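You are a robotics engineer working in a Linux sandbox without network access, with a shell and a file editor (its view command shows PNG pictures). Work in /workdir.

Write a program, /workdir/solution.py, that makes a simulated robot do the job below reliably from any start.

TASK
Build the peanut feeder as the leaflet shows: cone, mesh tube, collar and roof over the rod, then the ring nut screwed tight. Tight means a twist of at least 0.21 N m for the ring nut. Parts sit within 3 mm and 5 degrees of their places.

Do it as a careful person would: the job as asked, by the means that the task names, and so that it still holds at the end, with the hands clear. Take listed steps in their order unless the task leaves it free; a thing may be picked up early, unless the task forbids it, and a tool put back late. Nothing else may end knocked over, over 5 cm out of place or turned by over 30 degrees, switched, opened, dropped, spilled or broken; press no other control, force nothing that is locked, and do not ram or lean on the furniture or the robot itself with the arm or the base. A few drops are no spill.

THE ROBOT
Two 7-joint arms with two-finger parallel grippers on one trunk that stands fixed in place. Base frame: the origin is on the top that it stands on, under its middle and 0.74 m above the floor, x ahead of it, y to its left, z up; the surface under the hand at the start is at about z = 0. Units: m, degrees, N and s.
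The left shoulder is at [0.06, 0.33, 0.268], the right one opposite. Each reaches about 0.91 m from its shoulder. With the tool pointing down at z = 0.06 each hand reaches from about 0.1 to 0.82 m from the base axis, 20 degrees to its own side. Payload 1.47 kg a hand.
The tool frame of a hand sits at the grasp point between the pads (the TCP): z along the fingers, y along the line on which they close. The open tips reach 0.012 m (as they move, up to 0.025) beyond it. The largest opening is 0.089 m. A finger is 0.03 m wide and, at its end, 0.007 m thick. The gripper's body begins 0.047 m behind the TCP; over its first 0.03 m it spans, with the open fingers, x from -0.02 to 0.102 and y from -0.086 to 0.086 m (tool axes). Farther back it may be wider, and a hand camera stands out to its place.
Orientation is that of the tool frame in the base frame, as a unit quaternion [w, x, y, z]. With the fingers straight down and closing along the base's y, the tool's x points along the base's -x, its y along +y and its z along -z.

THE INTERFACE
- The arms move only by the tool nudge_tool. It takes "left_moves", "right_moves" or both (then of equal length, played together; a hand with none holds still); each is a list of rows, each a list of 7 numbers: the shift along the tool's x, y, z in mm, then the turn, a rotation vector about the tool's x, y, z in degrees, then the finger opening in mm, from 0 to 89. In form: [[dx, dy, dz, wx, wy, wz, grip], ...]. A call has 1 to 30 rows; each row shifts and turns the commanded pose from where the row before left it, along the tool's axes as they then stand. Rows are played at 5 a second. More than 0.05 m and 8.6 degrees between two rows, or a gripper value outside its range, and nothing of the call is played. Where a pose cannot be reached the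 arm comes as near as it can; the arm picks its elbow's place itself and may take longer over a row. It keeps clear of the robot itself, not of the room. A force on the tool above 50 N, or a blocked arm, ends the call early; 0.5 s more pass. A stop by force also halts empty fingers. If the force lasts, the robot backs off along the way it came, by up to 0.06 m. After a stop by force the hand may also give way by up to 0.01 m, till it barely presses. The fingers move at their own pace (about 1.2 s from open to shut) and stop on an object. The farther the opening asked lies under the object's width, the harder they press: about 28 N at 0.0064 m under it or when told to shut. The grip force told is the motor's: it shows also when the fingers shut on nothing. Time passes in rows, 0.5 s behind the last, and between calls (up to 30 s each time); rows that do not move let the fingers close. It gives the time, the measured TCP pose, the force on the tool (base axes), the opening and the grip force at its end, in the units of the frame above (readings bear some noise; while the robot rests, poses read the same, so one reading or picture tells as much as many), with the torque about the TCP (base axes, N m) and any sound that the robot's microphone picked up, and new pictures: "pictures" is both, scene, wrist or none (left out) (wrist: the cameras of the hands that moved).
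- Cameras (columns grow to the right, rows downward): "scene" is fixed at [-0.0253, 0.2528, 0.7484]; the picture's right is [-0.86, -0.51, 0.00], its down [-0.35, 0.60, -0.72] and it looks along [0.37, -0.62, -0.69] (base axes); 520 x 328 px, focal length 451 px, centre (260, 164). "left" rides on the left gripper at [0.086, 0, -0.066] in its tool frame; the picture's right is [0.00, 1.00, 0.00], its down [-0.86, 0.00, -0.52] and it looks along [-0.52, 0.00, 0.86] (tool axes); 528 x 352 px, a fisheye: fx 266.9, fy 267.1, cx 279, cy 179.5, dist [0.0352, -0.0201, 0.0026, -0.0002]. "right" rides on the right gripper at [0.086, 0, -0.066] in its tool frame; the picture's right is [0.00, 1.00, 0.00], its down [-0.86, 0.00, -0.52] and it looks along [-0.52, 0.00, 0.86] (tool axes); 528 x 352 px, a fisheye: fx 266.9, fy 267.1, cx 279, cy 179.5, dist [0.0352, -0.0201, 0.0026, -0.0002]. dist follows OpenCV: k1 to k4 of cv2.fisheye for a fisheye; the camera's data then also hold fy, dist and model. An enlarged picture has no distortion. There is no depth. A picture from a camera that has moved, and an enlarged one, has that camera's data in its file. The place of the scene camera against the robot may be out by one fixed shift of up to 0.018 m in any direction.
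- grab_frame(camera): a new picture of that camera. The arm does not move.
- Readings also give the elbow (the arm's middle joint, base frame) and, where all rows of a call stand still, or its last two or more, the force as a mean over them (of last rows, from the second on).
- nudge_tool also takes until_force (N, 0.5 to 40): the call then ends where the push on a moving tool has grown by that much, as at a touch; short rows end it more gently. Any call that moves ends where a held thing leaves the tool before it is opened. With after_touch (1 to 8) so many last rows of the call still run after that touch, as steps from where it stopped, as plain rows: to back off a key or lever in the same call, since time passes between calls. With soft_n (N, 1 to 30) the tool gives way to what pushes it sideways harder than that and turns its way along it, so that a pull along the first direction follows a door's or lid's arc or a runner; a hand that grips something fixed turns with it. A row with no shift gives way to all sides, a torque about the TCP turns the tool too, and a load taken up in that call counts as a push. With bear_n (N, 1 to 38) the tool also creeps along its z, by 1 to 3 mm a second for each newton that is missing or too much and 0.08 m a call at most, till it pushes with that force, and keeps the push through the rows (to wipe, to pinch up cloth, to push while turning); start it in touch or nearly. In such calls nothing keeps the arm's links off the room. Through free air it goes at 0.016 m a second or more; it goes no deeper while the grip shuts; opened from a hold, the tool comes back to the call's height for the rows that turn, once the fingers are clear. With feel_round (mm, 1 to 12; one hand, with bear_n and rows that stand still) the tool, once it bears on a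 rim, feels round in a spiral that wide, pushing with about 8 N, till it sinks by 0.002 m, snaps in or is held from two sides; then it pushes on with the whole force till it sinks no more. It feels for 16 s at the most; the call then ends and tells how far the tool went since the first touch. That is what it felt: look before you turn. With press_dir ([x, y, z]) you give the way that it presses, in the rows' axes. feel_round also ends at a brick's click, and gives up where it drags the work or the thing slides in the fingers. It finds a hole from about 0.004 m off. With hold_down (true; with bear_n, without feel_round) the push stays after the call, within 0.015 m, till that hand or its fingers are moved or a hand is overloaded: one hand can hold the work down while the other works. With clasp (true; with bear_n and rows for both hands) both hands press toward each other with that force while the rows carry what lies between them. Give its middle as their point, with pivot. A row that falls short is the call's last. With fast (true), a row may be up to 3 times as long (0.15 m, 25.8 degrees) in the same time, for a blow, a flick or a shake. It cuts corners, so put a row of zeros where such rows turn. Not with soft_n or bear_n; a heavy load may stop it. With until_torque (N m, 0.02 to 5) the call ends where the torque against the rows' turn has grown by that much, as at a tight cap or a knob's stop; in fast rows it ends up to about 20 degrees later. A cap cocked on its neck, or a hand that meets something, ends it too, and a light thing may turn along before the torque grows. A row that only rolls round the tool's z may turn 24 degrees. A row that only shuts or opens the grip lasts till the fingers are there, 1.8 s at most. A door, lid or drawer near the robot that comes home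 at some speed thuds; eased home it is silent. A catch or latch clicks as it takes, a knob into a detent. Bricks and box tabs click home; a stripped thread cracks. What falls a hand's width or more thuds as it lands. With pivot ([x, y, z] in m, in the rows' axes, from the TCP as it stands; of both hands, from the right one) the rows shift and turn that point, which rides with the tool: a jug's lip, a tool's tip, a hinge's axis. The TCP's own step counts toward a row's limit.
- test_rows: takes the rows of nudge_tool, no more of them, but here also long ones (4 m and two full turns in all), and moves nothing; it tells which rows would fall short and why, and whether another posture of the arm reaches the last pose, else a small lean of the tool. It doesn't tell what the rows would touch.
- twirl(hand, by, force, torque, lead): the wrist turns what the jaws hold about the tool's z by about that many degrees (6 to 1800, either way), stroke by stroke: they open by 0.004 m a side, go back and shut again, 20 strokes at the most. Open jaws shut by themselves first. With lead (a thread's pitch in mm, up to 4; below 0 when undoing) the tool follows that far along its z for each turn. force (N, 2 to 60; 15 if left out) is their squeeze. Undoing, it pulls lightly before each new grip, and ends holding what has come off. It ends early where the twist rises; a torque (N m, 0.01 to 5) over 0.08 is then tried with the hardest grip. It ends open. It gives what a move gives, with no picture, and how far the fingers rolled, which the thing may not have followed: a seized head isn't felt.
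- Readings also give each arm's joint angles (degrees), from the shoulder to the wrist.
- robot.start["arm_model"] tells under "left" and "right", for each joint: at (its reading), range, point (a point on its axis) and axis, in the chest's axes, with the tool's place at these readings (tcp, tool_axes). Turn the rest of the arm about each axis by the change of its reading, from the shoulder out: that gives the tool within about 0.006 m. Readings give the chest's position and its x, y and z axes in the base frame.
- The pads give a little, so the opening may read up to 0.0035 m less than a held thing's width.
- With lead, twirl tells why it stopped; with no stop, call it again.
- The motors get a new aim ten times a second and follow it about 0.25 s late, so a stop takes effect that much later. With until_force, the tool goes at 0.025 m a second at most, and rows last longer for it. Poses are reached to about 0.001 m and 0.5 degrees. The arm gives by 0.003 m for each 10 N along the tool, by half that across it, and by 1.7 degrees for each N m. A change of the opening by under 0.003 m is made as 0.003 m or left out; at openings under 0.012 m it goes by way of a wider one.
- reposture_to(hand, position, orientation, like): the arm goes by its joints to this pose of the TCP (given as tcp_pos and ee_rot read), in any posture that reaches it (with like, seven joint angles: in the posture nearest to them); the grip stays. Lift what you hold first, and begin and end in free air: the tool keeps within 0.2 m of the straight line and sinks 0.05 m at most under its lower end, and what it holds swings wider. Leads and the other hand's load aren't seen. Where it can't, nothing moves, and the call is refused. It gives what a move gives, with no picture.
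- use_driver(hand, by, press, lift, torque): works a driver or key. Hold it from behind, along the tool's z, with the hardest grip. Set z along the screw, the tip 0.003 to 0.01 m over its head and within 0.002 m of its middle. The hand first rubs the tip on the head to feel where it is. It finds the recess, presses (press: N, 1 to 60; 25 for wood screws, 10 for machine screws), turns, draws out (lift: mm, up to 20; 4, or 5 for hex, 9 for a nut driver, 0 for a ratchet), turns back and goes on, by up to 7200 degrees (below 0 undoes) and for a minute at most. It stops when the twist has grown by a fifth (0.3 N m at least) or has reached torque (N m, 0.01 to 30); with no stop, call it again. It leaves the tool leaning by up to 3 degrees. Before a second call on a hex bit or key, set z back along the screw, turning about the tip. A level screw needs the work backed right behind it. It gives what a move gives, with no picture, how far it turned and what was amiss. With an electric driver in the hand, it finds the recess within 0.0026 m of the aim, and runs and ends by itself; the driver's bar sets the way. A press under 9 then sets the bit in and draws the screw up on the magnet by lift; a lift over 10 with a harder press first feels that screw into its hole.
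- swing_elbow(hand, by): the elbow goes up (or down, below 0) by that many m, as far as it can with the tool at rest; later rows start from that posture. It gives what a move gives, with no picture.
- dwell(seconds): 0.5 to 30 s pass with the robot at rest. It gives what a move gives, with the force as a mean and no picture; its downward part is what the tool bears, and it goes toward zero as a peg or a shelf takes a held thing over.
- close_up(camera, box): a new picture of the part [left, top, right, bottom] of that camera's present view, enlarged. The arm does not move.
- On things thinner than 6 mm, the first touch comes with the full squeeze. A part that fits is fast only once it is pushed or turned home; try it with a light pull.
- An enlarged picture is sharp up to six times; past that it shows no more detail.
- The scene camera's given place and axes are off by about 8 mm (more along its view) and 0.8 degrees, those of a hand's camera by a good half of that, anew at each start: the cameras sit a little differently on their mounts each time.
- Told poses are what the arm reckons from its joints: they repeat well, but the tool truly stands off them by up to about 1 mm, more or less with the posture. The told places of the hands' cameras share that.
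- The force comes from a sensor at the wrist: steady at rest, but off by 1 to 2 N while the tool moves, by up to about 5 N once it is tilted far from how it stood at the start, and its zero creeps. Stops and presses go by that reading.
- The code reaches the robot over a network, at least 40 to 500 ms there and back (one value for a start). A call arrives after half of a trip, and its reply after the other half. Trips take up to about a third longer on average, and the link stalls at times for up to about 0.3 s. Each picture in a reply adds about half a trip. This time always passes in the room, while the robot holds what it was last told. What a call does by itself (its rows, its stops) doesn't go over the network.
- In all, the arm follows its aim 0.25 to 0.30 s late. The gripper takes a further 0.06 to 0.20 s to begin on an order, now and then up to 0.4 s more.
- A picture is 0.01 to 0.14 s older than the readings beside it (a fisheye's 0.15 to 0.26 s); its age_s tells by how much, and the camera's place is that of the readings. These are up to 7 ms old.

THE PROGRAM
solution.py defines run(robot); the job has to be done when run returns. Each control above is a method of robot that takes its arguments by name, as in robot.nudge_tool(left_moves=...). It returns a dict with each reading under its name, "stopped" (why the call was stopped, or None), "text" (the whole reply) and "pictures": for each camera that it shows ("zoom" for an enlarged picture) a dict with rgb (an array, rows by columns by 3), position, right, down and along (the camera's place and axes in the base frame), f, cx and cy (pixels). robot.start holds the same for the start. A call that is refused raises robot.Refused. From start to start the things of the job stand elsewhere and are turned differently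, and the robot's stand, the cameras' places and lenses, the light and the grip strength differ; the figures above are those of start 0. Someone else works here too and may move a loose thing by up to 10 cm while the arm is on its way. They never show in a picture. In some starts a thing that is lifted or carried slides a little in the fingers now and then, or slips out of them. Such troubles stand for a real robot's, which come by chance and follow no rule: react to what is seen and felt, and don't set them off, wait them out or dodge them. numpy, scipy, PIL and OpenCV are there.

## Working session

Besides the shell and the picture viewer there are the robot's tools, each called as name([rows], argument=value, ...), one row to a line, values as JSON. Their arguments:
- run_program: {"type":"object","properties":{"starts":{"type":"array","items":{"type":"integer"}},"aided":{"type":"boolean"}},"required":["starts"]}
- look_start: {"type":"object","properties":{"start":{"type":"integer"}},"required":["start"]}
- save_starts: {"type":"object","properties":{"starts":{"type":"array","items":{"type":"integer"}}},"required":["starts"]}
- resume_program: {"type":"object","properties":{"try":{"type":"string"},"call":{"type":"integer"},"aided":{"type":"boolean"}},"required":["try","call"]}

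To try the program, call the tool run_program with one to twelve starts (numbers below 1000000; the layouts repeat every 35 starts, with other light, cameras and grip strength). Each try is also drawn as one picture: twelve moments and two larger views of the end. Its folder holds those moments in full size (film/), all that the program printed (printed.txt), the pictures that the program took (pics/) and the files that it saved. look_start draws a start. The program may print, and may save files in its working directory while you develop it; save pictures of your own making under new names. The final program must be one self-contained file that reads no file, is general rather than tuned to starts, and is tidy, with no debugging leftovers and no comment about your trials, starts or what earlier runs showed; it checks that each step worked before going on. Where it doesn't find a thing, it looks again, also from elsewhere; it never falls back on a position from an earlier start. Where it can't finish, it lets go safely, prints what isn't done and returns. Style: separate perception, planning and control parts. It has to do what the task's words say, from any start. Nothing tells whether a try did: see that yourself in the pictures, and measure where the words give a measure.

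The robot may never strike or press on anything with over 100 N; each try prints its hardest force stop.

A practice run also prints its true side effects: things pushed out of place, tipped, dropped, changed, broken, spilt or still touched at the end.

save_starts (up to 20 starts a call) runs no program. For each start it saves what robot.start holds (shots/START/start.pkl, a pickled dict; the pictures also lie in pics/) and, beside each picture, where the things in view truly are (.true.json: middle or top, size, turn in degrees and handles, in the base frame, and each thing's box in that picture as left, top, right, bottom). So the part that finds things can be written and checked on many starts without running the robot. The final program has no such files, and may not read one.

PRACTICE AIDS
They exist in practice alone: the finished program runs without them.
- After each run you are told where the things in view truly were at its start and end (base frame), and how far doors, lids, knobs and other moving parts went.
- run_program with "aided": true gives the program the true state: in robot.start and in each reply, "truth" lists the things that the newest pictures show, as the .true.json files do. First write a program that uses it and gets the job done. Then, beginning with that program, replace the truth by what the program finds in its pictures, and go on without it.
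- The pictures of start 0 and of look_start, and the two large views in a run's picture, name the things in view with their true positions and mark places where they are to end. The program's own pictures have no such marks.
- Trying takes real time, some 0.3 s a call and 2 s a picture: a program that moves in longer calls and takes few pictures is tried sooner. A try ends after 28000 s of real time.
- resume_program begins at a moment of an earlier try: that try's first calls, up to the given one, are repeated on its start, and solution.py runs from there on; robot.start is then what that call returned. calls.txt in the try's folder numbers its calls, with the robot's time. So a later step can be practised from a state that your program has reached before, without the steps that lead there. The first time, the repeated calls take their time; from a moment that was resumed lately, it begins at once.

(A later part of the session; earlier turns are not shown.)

```bash
cd /workdir && wc -l src/* && cat dev/build.sh && cat src/00_head.py src/10_shapes.py src/15_parts.py src/17_gripper.py
```

```text
  105 src/00_head.py
  104 src/10_shapes.py
   30 src/15_parts.py
   38 src/17_gripper.py
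  104 src/20_camera.py
  181 src/30_fit.py
   78 src/35_table.py
   45 src/40_search.py
  145 src/50_arm.py
  232 src/55_room.py
  137 src/60_grips.py
  100 src/70_hand.py
   40 src/75_eyes.py
  109 src/77_scout.py
  225 src/80_moves.py
  159 src/90_job.py
 1832 total
#!/bin/bash
# build.sh [final|extra.py]
cd /workdir
if [ "$1" = final ]; then cat src/*.py > solution.py; else cat src/*.py dev/dbg.py $1 > solution.py; fi
python3 -c "import solution"; python3 -m pyflakes solution.py 2>/dev/null | head
"""Build the peanut feeder: cone, mesh tube, collar and roof over the rod, then the ring nut.

The right arm does the work and sees with its own camera; the left arm is parked.
Lengths are in metres and angles in degrees unless a name says otherwise.
"""
import itertools
from dataclasses import dataclass, field

import cv2
import numpy as np
from scipy.spatial.transform import Rotation

UP = np.array([0.0, 0.0, 1.0])
FISHEYE_FIELD = 1.05


class Trouble(Exception):
    """A step did not work; its caller may look again and retry."""


class NoWay(Trouble):
    """The arm has no safe way to any of the poses asked."""


class Lost(Trouble):
    """A thing is not at the place where it was taken to be."""
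    complaint = "is not where it was"

    def __init__(self, shape, place):
        super().__init__(f"the {shape.name} {self.complaint}")
        self.shape, self.place = shape, place


class Slipped(Lost):
    complaint = "slipped out of the fingers"


class GiveUp(Exception):
    """The job cannot be finished."""


# ----------------------------------------------------------------------------------------------
# Geometry
# ----------------------------------------------------------------------------------------------

def unit(v):
    return v / (np.linalg.norm(v, axis=-1, keepdims=True) + 1e-12)


def wrap(angle, half=180.0):
    return (angle + half) % (2 * half) - half


def heading(angle):
    return np.array([np.cos(np.radians(angle)), np.sin(np.radians(angle)), 0.0])


def bearing(v):
    return np.degrees(np.arctan2(v[..., 1], v[..., 0]))


def turn(vector):
    """Rotation matrix of a rotation vector in degrees."""
    return Rotation.from_rotvec(vector, degrees=True).as_matrix()


def angle_between(a, b):
    return np.degrees(np.arctan2(np.linalg.norm(np.cross(a, b)), np.dot(a, b)))


def ramp(x, low, high):
    """0 at `low`, 1 at `high`, linear between."""
    return np.clip((x - low) / (high - low), 0.0, 1.0)


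def circle(radius, axis, count):
    """Points round the origin, about an axis that is square to x."""
    a = np.linspace(0, 2 * np.pi, count, endpoint=False)
    return radius * (np.outer(np.cos(a), [1, 0, 0]) + np.outer(np.sin(a), np.cross(axis, [1, 0, 0])))


@dataclass
class Frame:
    """A rigid placement: origin and axes."""
    p: np.ndarray
    R: np.ndarray = field(default_factory=lambda: np.eye(3))

    def __matmul__(self, other):
        return Frame(self.outer(other.p), self.R @ other.R)

    def inverse(self):
        return Frame(-self.p @ self.R, self.R.T)

    def outer(self, points):
        return np.asarray(points) @ self.R.T + self.p

    def inner(self, points):
        return (np.asarray(points) - self.p) @ self.R

    def shifted(self, shift):
        return Frame(self.p + shift, self.R)

    @property
    def tilt(self):
        return angle_between(self.R[:, 2], UP)


# ----------------------------------------------------------------------------------------------
# The parts' shapes
# ----------------------------------------------------------------------------------------------

class Shape:
    """A body of revolution about z with its foot at z = 0, plus rings of round wire.

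    `profile` lists (radius, height) from the foot up; a ring is (middle, axis, radius, wire radius).
    `bore` is the radius of the hole in its top. All these are given in millimetres.
    `rests` lists the tilts at which the body can lie on a table, the usual one first.
    """

    def __init__(self, name, material, profile, rings=(), bore=0, see_through=False, rests=(0,)):
        self.name, self.material, self.rests = name, material, rests
        self.bore, self.see_through = bore / 1000, see_through
        self.profile = np.array(profile, float) / 1000
        self.rings = [(np.array(c) / 1000, np.array(a, float), r / 1000, w / 1000) for c, a, r, w in rings]
        self.radius = max([self.profile[:, 0].max()] + [r + w for _, _, r, w in self.rings])
        self.height = max([self.profile[-1, 1]]
                          + [c[2] + w + r * (1 - a[2]) for c, a, r, w in self.rings])
        self.middle = self.height / 2 * UP
        self.reach = np.hypot(self.radius, self.height / 2)

    def skin(self, margin=0.0, count=24):
        """Points on the body's rims and wires, moved outward by `margin`."""
        points = [circle(r + margin, UP, count) + (z + margin * (2 * z / self.height - 1)) * UP for r, z in self.profile]
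        for middle, axis, radius, wire in self.rings:
            thick = max(wire + margin, 0)
            points += [circle(radius + thick * out, axis, count) + middle + thick * along * axis
                       for out, along in ((1, 0), (0, 1), (0, -1))]
        return np.vstack(points)

    def lying(self, tilt, yaw):
        """The body's place when it rests on the table with its middle above the origin."""
        R = turn(yaw * UP) @ turn([tilt, 0, 0])
        return Frame(-(R @ self.middle) * [1, 1, 0] - (self.skin() @ R[2]).min() * UP, R)

    def distance(self, points):
        """Distance of points from the body, 0 inside."""
        rz = np.stack([np.hypot(points[..., 0], points[..., 1]), points[..., 2]], axis=-1)
        r, z = self.profile.T
        corners = np.vstack([[0, z[0]], self.profile, [0, z[-1]]])
        d = np.full(points.shape[:-1], np.inf)
        for a, b in zip(corners, corners[1:]):
            t = np.clip((rz - a) @ (b - a) / ((b - a) @ (b - a)), 0, 1)
            d = np.minimum(d, np.linalg.norm(rz - a - t[..., None] * (b - a), axis=-1))
        d[rz[..., 0] < np.interp(rz[..., 1], z, r, left=0, right=0)] = 0
        for middle, axis, radius, wire in self.rings:
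            along = (points - middle) @ axis
            across = np.linalg.norm(points - middle - along[..., None] * axis, axis=-1)
            d = np.minimum(d, np.maximum(np.hypot(across - radius, along) - wire, 0))
        return d

    def hides(self, eye, points, beyond=-0.002):
        """Whether the lines of sight from `eye` to `points`, made longer by `beyond`, meet the body."""
        rays = unit(points - eye)
        t = rays @ (self.middle - eye) - self.reach
        end = np.minimum(t + 2 * self.reach, np.linalg.norm(points - eye, axis=-1) + beyond)
        met = np.zeros(len(points), bool)
        going = (np.linalg.norm(np.cross(rays, self.middle - eye), axis=-1) < self.reach) & (t < end)
        for _ in range(80):
            i = np.flatnonzero(going)
            if not len(i):
                break
            d = self.distance(eye + rays[i] * t[i, None])
            met[i] = d < 5e-5
            t[i] += np.maximum(d, 2e-4)
            going[i] = ~met[i] & (t[i] < end[i])
        return met

    def outline(self, eye):
        """Points of the edges seen from `eye`, the outward direction at each, and which are on the silhouette."""
        spacing = max(self.radius / 14, 0.001)
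        points, tangents = [], []
        for r, z in [*self.profile, (self.bore, self.height)]:
            rim = circle(r, UP, int(2 * np.pi * r / spacing))
            points.append(rim + z * UP)
            tangents.append(np.cross(UP, rim))
        for (r0, z0), (r1, z1) in zip(self.profile, self.profile[1:]):
            cosine = (r0 + (r1 - r0) / (z1 - z0 + 1e-9) * (eye[2] - z0)) / (np.hypot(*eye[:2]) + 1e-9)
            if z1 > z0 and abs(cosine) < 1:
                for side in (-1, 1):
                    spoke = heading(bearing(eye) + side * np.degrees(np.arccos(cosine)))
                    a, b = r0 * spoke + z0 * UP, r1 * spoke + z1 * UP
                    line = np.linspace(a, b, int(np.linalg.norm(b - a) / spacing) + 3)[1:-1]
                    points.append(line)
                    tangents.append(np.tile(b - a, (len(line), 1)))
        for middle, axis, radius, wire in self.rings:
            core = circle(radius, axis, int(2 * np.pi * radius / spacing))
            tangent = np.cross(axis, core)
            across = unit(np.cross(tangent, core + middle - eye))
            points += [core + middle + wire * across, core + middle - wire * across]
            tangents += [tangent, tangent]
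        points = np.vstack(points)
        across = unit(np.cross(np.vstack(tangents), points - eye))
        ahead = self.hides(eye, points + 2e-4 * across, beyond=1.0)
        behind = self.hides(eye, points - 2e-4 * across, beyond=1.0)
        outer = ahead != behind
        seen = outer | self.see_through | ~self.hides(eye, points, beyond=-0.0004)
        return points[seen], np.where(ahead[:, None], -across, across)[seen], outer[seen]


class Part(Shape):
    """A shape that goes over the rod.

    Its foot ends at the height `seat`. The fingers take it `hold` above its foot, where it is
    `width` wide, best with the hand leaning by `lean`.
    """

    def __init__(self, *shape, seat, hold, width, lean, **more):
        super().__init__(*shape, **more)
        self.seat, self.hold, self.width, self.lean = seat / 1000, hold / 1000, width / 1000, lean


DISH = Shape("dish", "green", [(46, 0), (54, 14.7)], [((0, 0, 12), (0, 0, 1), 70, 2)])
ROD = Shape("rod", "steel", [(3, 0), (3, 157), (2, 158)])
CONE = Part("cone", "yellow", [(23, 0), (23, 2), (9, 18), (9, 33)], bore=3.5,
            seat=4, hold=21.5, width=18, lean=35)
TUBE = Part("mesh tube", "steel", [(27.5, 0), (27.5, 7), (27, 7), (27, 103), (27.5, 103), (27.5, 110)], bore=25.3,
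            see_through=True,
            seat=4, hold=90, width=56, lean=20)
COLLAR = Part("collar", "black", [(23, 0), (25, 7.7), (29, 7.7), (29, 11), (9, 11), (9, 24)], bore=3.5,
              seat=106, hold=14.5, width=18, lean=10)
ROOF = Part("roof", "green", [(56, 0), (56, 1.8), (12, 20), (12, 36)], bore=3.5,
            seat=114, hold=23, width=24, lean=5)
NUT = Part("ring nut", "brass", [(9, 0), (9, 12)], [((0, 0, 23.5), (0, 1, 0), 12.25, 2.75)], rests=(104,),
           seat=154, hold=23.5, width=30, lean=15)
PARTS = (CONE, TUBE, COLLAR, ROOF, NUT)

NUT_THICKNESS = 0.0055
THREAD_PITCH = 0.001
THREAD_LENGTH = 0.004


# ----------------------------------------------------------------------------------------------
# The gripper's shape, in tool axes
# ----------------------------------------------------------------------------------------------

def finger_reach(opening):
    """How far the fingertips stand beyond the grasp point; the fingers swing on an arc."""
    return np.interp(opening, [0.0, 0.018, 0.032, 0.042, 0.056, 0.075, 0.089],
                     [0.0245, 0.025, 0.0246, 0.0237, 0.0214, 0.0168, 0.012])


def hand_spheres(opening):
    """Spheres (x, y, z, radius) in tool axes that cover the hand; the pads come first."""
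    half, tip = opening / 2, finger_reach(opening)
    pads = [(x, side * (half + 0.004), tip - back, 0.004)
            for side in (-1, 1) for x in (-0.011, 0.0, 0.011) for back in (0.004, 0.02, 0.036)]
    links = [(0, side * (half + out), z, r) for side in (-1, 1)
             for out, z, r in ((0.014, tip - 0.042, 0.014), (0.028, -0.05, 0.018))]
    body = [(0, y, -0.068, 0.022) for y in (-0.032, 0, 0.032)]
    body += [(0, -0.018, -0.095, 0.036), (0, 0.018, -0.095, 0.036), (0, 0, -0.13, 0.042),
             (-0.044, 0, -0.095, 0.02), (-0.044, 0, -0.115, 0.02),
             (0.092, 0, -0.087, 0.022), (0.068, 0, -0.112, 0.02)]
    return np.array(pads + links + body)


PAD_SPHERES = 18


def finger_boxes(opening, margin):
    """Point clouds of the boxes that cover the fingers."""
    half, tip = opening / 2, finger_reach(opening)
    for side, (wide, thick, back, front) in itertools.product(
            (-1, 1), ((0.015, 0.0075, -0.045, 0.0), (0.015, 0.014, -0.06, -0.015), (0.019, 0.04, -0.075, -0.036))):
        yield np.array(list(itertools.product(
            np.linspace(-wide - margin, wide + margin, 3),
            side * np.linspace(half - margin, half + thick + margin, 3),
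            np.linspace(tip + back, tip + front + margin, 4))))
```

```bash
cd /workdir && cat src/20_camera.py src/30_fit.py
```

```text
# ----------------------------------------------------------------------------------------------
# Perception: pictures and colours
# ----------------------------------------------------------------------------------------------

class Lens:
    """Pinhole or fisheye projection between camera axes and pixels."""

    def __init__(self, data):
        self.f = np.array([data["f"], data.get("fy", data["f"])])
        self.c = np.array([data["cx"], data["cy"]])
        self.k = np.array(data["dist"]) if data.get("model") == "fisheye" else None
        self.size = np.array(data["rgb"].shape[1::-1])

    def project(self, q):
        if self.k is None:
            return q[..., :2] / np.maximum(q[..., 2:], 1e-4) * self.f + self.c
        r = np.hypot(q[..., 0], q[..., 1]) + 1e-12
        t = np.arctan2(r, q[..., 2])
        d = t * np.polyval([*self.k[::-1], 1.0], np.minimum(t, 1.5) ** 2)
        return q[..., :2] * (d / r)[..., None] * self.f + self.c

    def shows(self, uv, border=2):
        inside = np.all((uv > border) & (uv < self.size - 1 - border), axis=-1)
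        if self.k is None:
            return inside
        return inside & (np.linalg.norm((uv - self.c) / self.f, axis=-1) < FISHEYE_FIELD)


def log_colours(rgb, blur):
    """Per pixel: red against green, blue against yellow, and brightness, all as logarithms."""
    r, g, b = cv2.split(np.log(cv2.GaussianBlur(rgb.astype(np.float32), (0, 0), blur) + 6))
    return np.dstack([r - g, b - (r + g) / 2, (r + g + b) / 3])


def wood_colour(rgb):
    """The table's colour in a picture that shows a good deal of it."""
    c = log_colours(rgb, 1.0)
    return np.median(c[(c[..., 0] > 0.05) & (c[..., 1] < -0.25) & (c[..., 2] > 3.6)], axis=0)


def likeness(c, material):
    """How much (0 to 1) log colours, taken relative to the table's, look like a material."""
    red, blue, bright = c[..., 0], c[..., 1], c[..., 2]
    if material == "wood":
        return ramp(np.hypot(1.4 * red, blue), 0.2, 0.1) * ramp(bright, -2.0, -1.6)
    if material == "green":
        return ramp(red + 0.3 * blue, -0.1, -0.22) * ramp(blue, 0.1, 0.25)
    if material == "yellow":
        return ramp(blue, -0.3, -0.8)
    if material == "brass":
        return ramp(blue, -0.1, -0.3) * ramp(red, -0.2, -0.1)
    grey = ramp(blue, 0.05, 0.2) * ramp(red + 0.3 * blue, -0.2, -0.12)
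    if material == "steel":
        return grey * ramp(bright, -1.2, -0.8)
    if material == "paper":
        return grey * ramp(bright, -0.9, -0.5)
    return np.maximum(grey * ramp(bright, 0.0, -0.4), ramp(bright, -1.4, -1.9) * ramp(red, -0.45, -0.3))


class Picture:
    """A picture with the camera's told place and the corrected one."""

    def __init__(self, data, mount, wood):
        self.lens = Lens(data)
        axes = np.array([data["right"], data["down"], data["along"]], float).T
        self.told = Frame(np.array(data["position"], float), Rotation.from_matrix(axes).as_matrix())
        self.camera = self.told @ mount
        self.rgb = data["rgb"]
        self.smooth = cv2.GaussianBlur(self.rgb.astype(np.float32), (0, 0), 0.8)
        self.colours = log_colours(self.rgb, 0.8) - wood.astype(np.float32)
        self.free = self.lens.shows(np.moveaxis(np.indices(self.lens.size), 0, -1)).T.astype(np.float32, order="C")
        self.maps = {}

    def project(self, points):
        return self.lens.project(self.camera.inner(points))

    def pixel_size(self, point):
        return max(np.linalg.norm(self.camera.inner(point)), 0.03) / self.lens.f[0]

    def cover(self, points):
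        """Leave out the pixels behind the hull of these points."""
        uv = np.clip(self.project(points), -1e4, 1e4)
        cv2.fillConvexPoly(self.free, cv2.convexHull(np.round(uv).astype(np.int32)), 0.0)

    def material(self, name):
        if name not in self.maps:
            self.maps[name] = likeness(self.colours, name).astype(np.float32)
        return self.maps[name]

    def busy(self, radius):
        """The strength of the edges round each pixel, 0 in plain patches wider than twice the radius."""
        if radius not in self.maps:
            edges = 2 * np.linalg.norm(np.dstack(np.gradient(self.smooth, axis=(0, 1))), axis=-1)
            self.maps[radius] = cv2.morphologyEx(edges, cv2.MORPH_CLOSE, np.ones((2 * radius + 1,) * 2))
        return self.maps[radius]

    @staticmethod
    def sample(image, uv):
        count = uv.size // 2
        block = np.resize(np.clip(uv, -1e4, 1e4).astype(np.float32), (count // 256 + 1, 256, 2))
        values = cv2.remap(image, block, None, cv2.INTER_LINEAR)
        return values.reshape(-1, *image.shape[2:])[:count].reshape(uv.shape[:-1] + image.shape[2:])


# ----------------------------------------------------------------------------------------------
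# Perception: fitting outlines to pictures
# ----------------------------------------------------------------------------------------------

@dataclass
class Thing:
    """Shapes, each at a height above a common place, whose place a fit may change.

    `doubt` says by how much: three shifts and three turns, about the axes `axes`. After a fit,
    `match` (0 to 1) tells how well the picture bears out its best shown silhouette.
    """
    layers: list
    place: Frame
    doubt: tuple
    axes: np.ndarray = field(default_factory=lambda: np.eye(3))
    measured: tuple = None
    match: float = 0.0

    def bodies(self):
        return [(shape, self.place @ Frame(height * UP)) for shape, height in self.layers]


def visible_outline(picture, shape, place, others):
    """The outline without its hidden points, and the share of the silhouette that is left."""
    points, outward, outer = shape.outline(place.inner(picture.camera.p))
    points, outward = place.outer(points), outward @ place.R.T
    seen = picture.sample(picture.free, picture.project(points)) > 0.99
    for other, frame in others:
        seen &= ~other.hides(frame.inner(picture.camera.p), frame.inner(points))
    return points[seen], outward[seen], outer[seen], seen[outer].mean()


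def find_edges(picture, material, uv, normals, outer, reach, pixel):
    """The likeliest edges along each normal: their offsets in pixels, and how clear they are (0 to 1).

    An edge is clear if it runs along the outline and has a calm side, unlike a wire of the mesh;
    on the silhouette, the material should also end there.
    """
    span = max(np.ceil(reach / pixel), 3)
    offsets = np.arange(-span, span + 0.1, 0.5)

    def sample(image, across, along=0):
        line = uv[:, None] + (offsets + across)[:, None] * normals[:, None]
        return picture.sample(image, line + along * normals[:, None, ::-1] * [1, -1])

    step = np.linalg.norm(sample(picture.smooth, 1) - sample(picture.smooth, -1), axis=-1)
    crossing = np.linalg.norm(sample(picture.smooth, 0, 1) - sample(picture.smooth, 0, -1), axis=-1)
    busy, like = picture.busy(int(0.002 / pixel)), picture.material(material)
    noise = np.hypot(1.4 * crossing, 1.2 * np.minimum(sample(busy, -5), sample(busy, 5)))
    contrast = np.sqrt(np.maximum(step ** 2 - noise ** 2, 0)) / (np.linalg.norm(sample(picture.smooth, 0), axis=-1) + 40)
    ends = np.clip(np.maximum(sample(like, -3), sample(like, -1.5)) - 0.8 * sample(like, 3), 0, 1)
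    clear = ramp(np.sqrt(contrast), 0.12, 0.36) * np.where(outer[:, None], 0.5 + 0.5 * ends, 0.6)
    clear *= sample(picture.free, -3) * sample(picture.free, 3)
    before, peak, after = step[:, :-2], step[:, 1:-1], step[:, 2:]
    clear = clear[:, 1:-1] * (peak >= before) * (peak > after)
    exact = offsets[1:-1] + 0.25 * (before - after) / np.minimum(before - 2 * peak + after, -1e-9)
    best = np.argsort(-clear, axis=1)[:, :5]
    return np.take_along_axis(exact, best, 1), np.take_along_axis(clear, best, 1)


@dataclass
class Edges:
    """Outline points that move by `slopes @ x` pixels, and the edges that each of them may belong to."""
    slopes: np.ndarray
    offsets: np.ndarray
    clear: np.ndarray
    pixel_sizes: np.ndarray
    prior: np.ndarray

    def pixels(self, tolerance):
        return np.maximum(max(tolerance, 2.5e-4) / self.pixel_sizes, 0.6)

    def support(self, guesses, tolerance):
        misses = ((guesses @ self.slopes.T)[..., None] - self.offsets) / self.pixels(tolerance)[:, None]
        return self.clear / (1 + misses ** 2 / 2) ** 2

    def worth(self, guesses, tolerance):
        return self.support(guesses, tolerance).max(axis=2).sum(axis=1) - np.sum(guesses @ self.prior * guesses, axis=1)

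    def equations(self, guesses, tolerance):
        """Normal equations that draw each point to its best edge."""
        support = self.support(guesses, tolerance)
        weights = 0.2 * support.max(axis=2) / self.pixels(tolerance) ** 2
        aims = self.offsets[np.arange(len(self.offsets)), support.argmax(axis=2)]
        return self.prior + (self.slopes.T * weights[:, None]) @ self.slopes, ((weights * aims) @ self.slopes)[..., None]

    def settle(self, guesses, tolerance):
        """Improve the guesses with a shrinking tolerance, dropping the worse ones on the way."""
        for step, tolerance in enumerate(np.geomspace(tolerance, 2.5e-4, 9)):
            guesses = np.linalg.solve(*self.equations(guesses, tolerance))[..., 0]
            guesses = guesses[np.argsort(-self.worth(guesses, tolerance))[:max(60 >> step, 6)]]
        return guesses


class Fit:
    """Moves things and the camera's mount till their outlines lie on the pictures' edges.

    Unknowns: the mount (6); for each picture the arm's error (3) and a bias of its edges (1);
    for each thing its place (6). Turns are in radians here.
    """

    def __init__(self, things, pictures, mount, certainty, obstacles=()):
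        self.things, self.pictures, self.mount, self.obstacles = things, pictures, mount, list(obstacles)
        self.first_places = [thing.place for thing in things]
        for thing in things:
            thing.match = 0.0
        doubts = np.concatenate([np.ones(6)] + [[4e-4] * 3 + [0.25]] * len(pictures)
                                + [np.array(thing.doubt) * np.repeat([1, np.pi / 180], 3) + 1e-6 for thing in things])
        self.prior = np.diag(doubts ** -2.0)
        self.prior[:6, :6] = certainty
        self.x = np.zeros(len(doubts))
        self.information, self.score = self.prior, 0.0

    def picture_columns(self, k):
        return slice(6 + 4 * k, 10 + 4 * k)

    def thing_columns(self, k):
        first = 6 + 4 * len(self.pictures) + 6 * k
        return slice(first, first + 6)

    @property
    def new_mount(self):
        return self.mount @ Frame(self.x[:3], turn(np.degrees(self.x[3:6])))

    @property
    def new_certainty(self):
        return np.linalg.inv(np.linalg.inv(self.information)[:6, :6])

    def apply(self):
        for k, picture in enumerate(self.pictures):
            picture.camera = (picture.told @ self.new_mount).shifted(self.x[self.picture_columns(k)][:3])
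        for k, (thing, first) in enumerate(zip(self.things, self.first_places)):
            shift, spin = self.x[self.thing_columns(k)].reshape(2, 3) @ thing.axes.T
            thing.place = Frame(first.p + shift, turn(np.degrees(spin)) @ first.R)

    def sightings(self, reach):
        """For each outline in each picture: linear equations for its points, and the edges near them."""
        bodies = [(k, shape, frame) for k, thing in enumerate(self.things) for shape, frame in thing.bodies()]
        for (j, picture), (k, shape, frame) in itertools.product(enumerate(self.pictures), bodies):
            thing, camera = self.things[k], picture.camera
            if thing.measured and shape not in thing.measured:
                continue
            others = [(s, f) for _, s, f in bodies if f is not frame] + self.obstacles
            points, outward, outer, share = visible_outline(picture, shape, frame, others)
            if len(points) < 10:
                continue
            uv = picture.project(points)
            normals = unit(picture.project(points + 1e-4 * outward) - uv)
            pixel = picture.pixel_size(frame.p)
            offsets, clear = find_edges(picture, shape.material, uv, normals, outer, reach, pixel)
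            slope = np.stack([np.sum((picture.project(points + 1e-5 * e) - uv) * normals, axis=1) / 1e-5
                              for e in np.eye(3)], axis=1)
            A = np.zeros((len(points), len(self.x)))
            A[:, :6] = -np.hstack([slope @ camera.R, np.cross(points - camera.p, slope) @ camera.R])
            A[:, self.thing_columns(k)] = np.hstack([slope @ thing.axes, np.cross(points - thing.place.p, slope) @ thing.axes])
            A[:, self.picture_columns(j)][:, :3] = -slope
            offsets = offsets + (A @ self.x)[:, None]
            A[:, self.picture_columns(j)][:, 3] = outer
            yield (A, offsets, clear, np.full(len(points), pixel)), (thing, share, outer)

    def run(self, reach):
        """Search widely, from many first guesses, and then twice more close to the best."""
        drawn = np.random.default_rng(0).multivariate_normal(self.x, 1.5 * np.linalg.inv(self.prior), 80, method="cholesky")
        for guesses in (drawn, drawn[:0], drawn[:0]):
            self.apply()
            found = list(self.sightings(reach))
            if not found:
                return self
            edges = Edges(*map(np.concatenate, zip(*(rows for rows, _ in found))), self.prior)
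            guesses = np.vstack([edges.settle(guesses, 0.08 * reach), edges.settle(self.x[None], 0.25 * reach)])
            worth = edges.worth(guesses, 0)
            self.x, self.score = guesses[np.argmax(worth)], worth.max() / len(edges.offsets)
            reach = max(reach / 4, 0.0015)
        self.information = edges.equations(self.x[None], 0)[0][0]
        for rows, (thing, share, outer) in found:
            support = Edges(*rows, self.prior).support(self.x, 5e-4).max(axis=1)[outer]
            thing.match = max(thing.match, support.sum() / max(len(support), 20) * ramp(share, 0.1, 0.25))
        self.apply()
        return self
```

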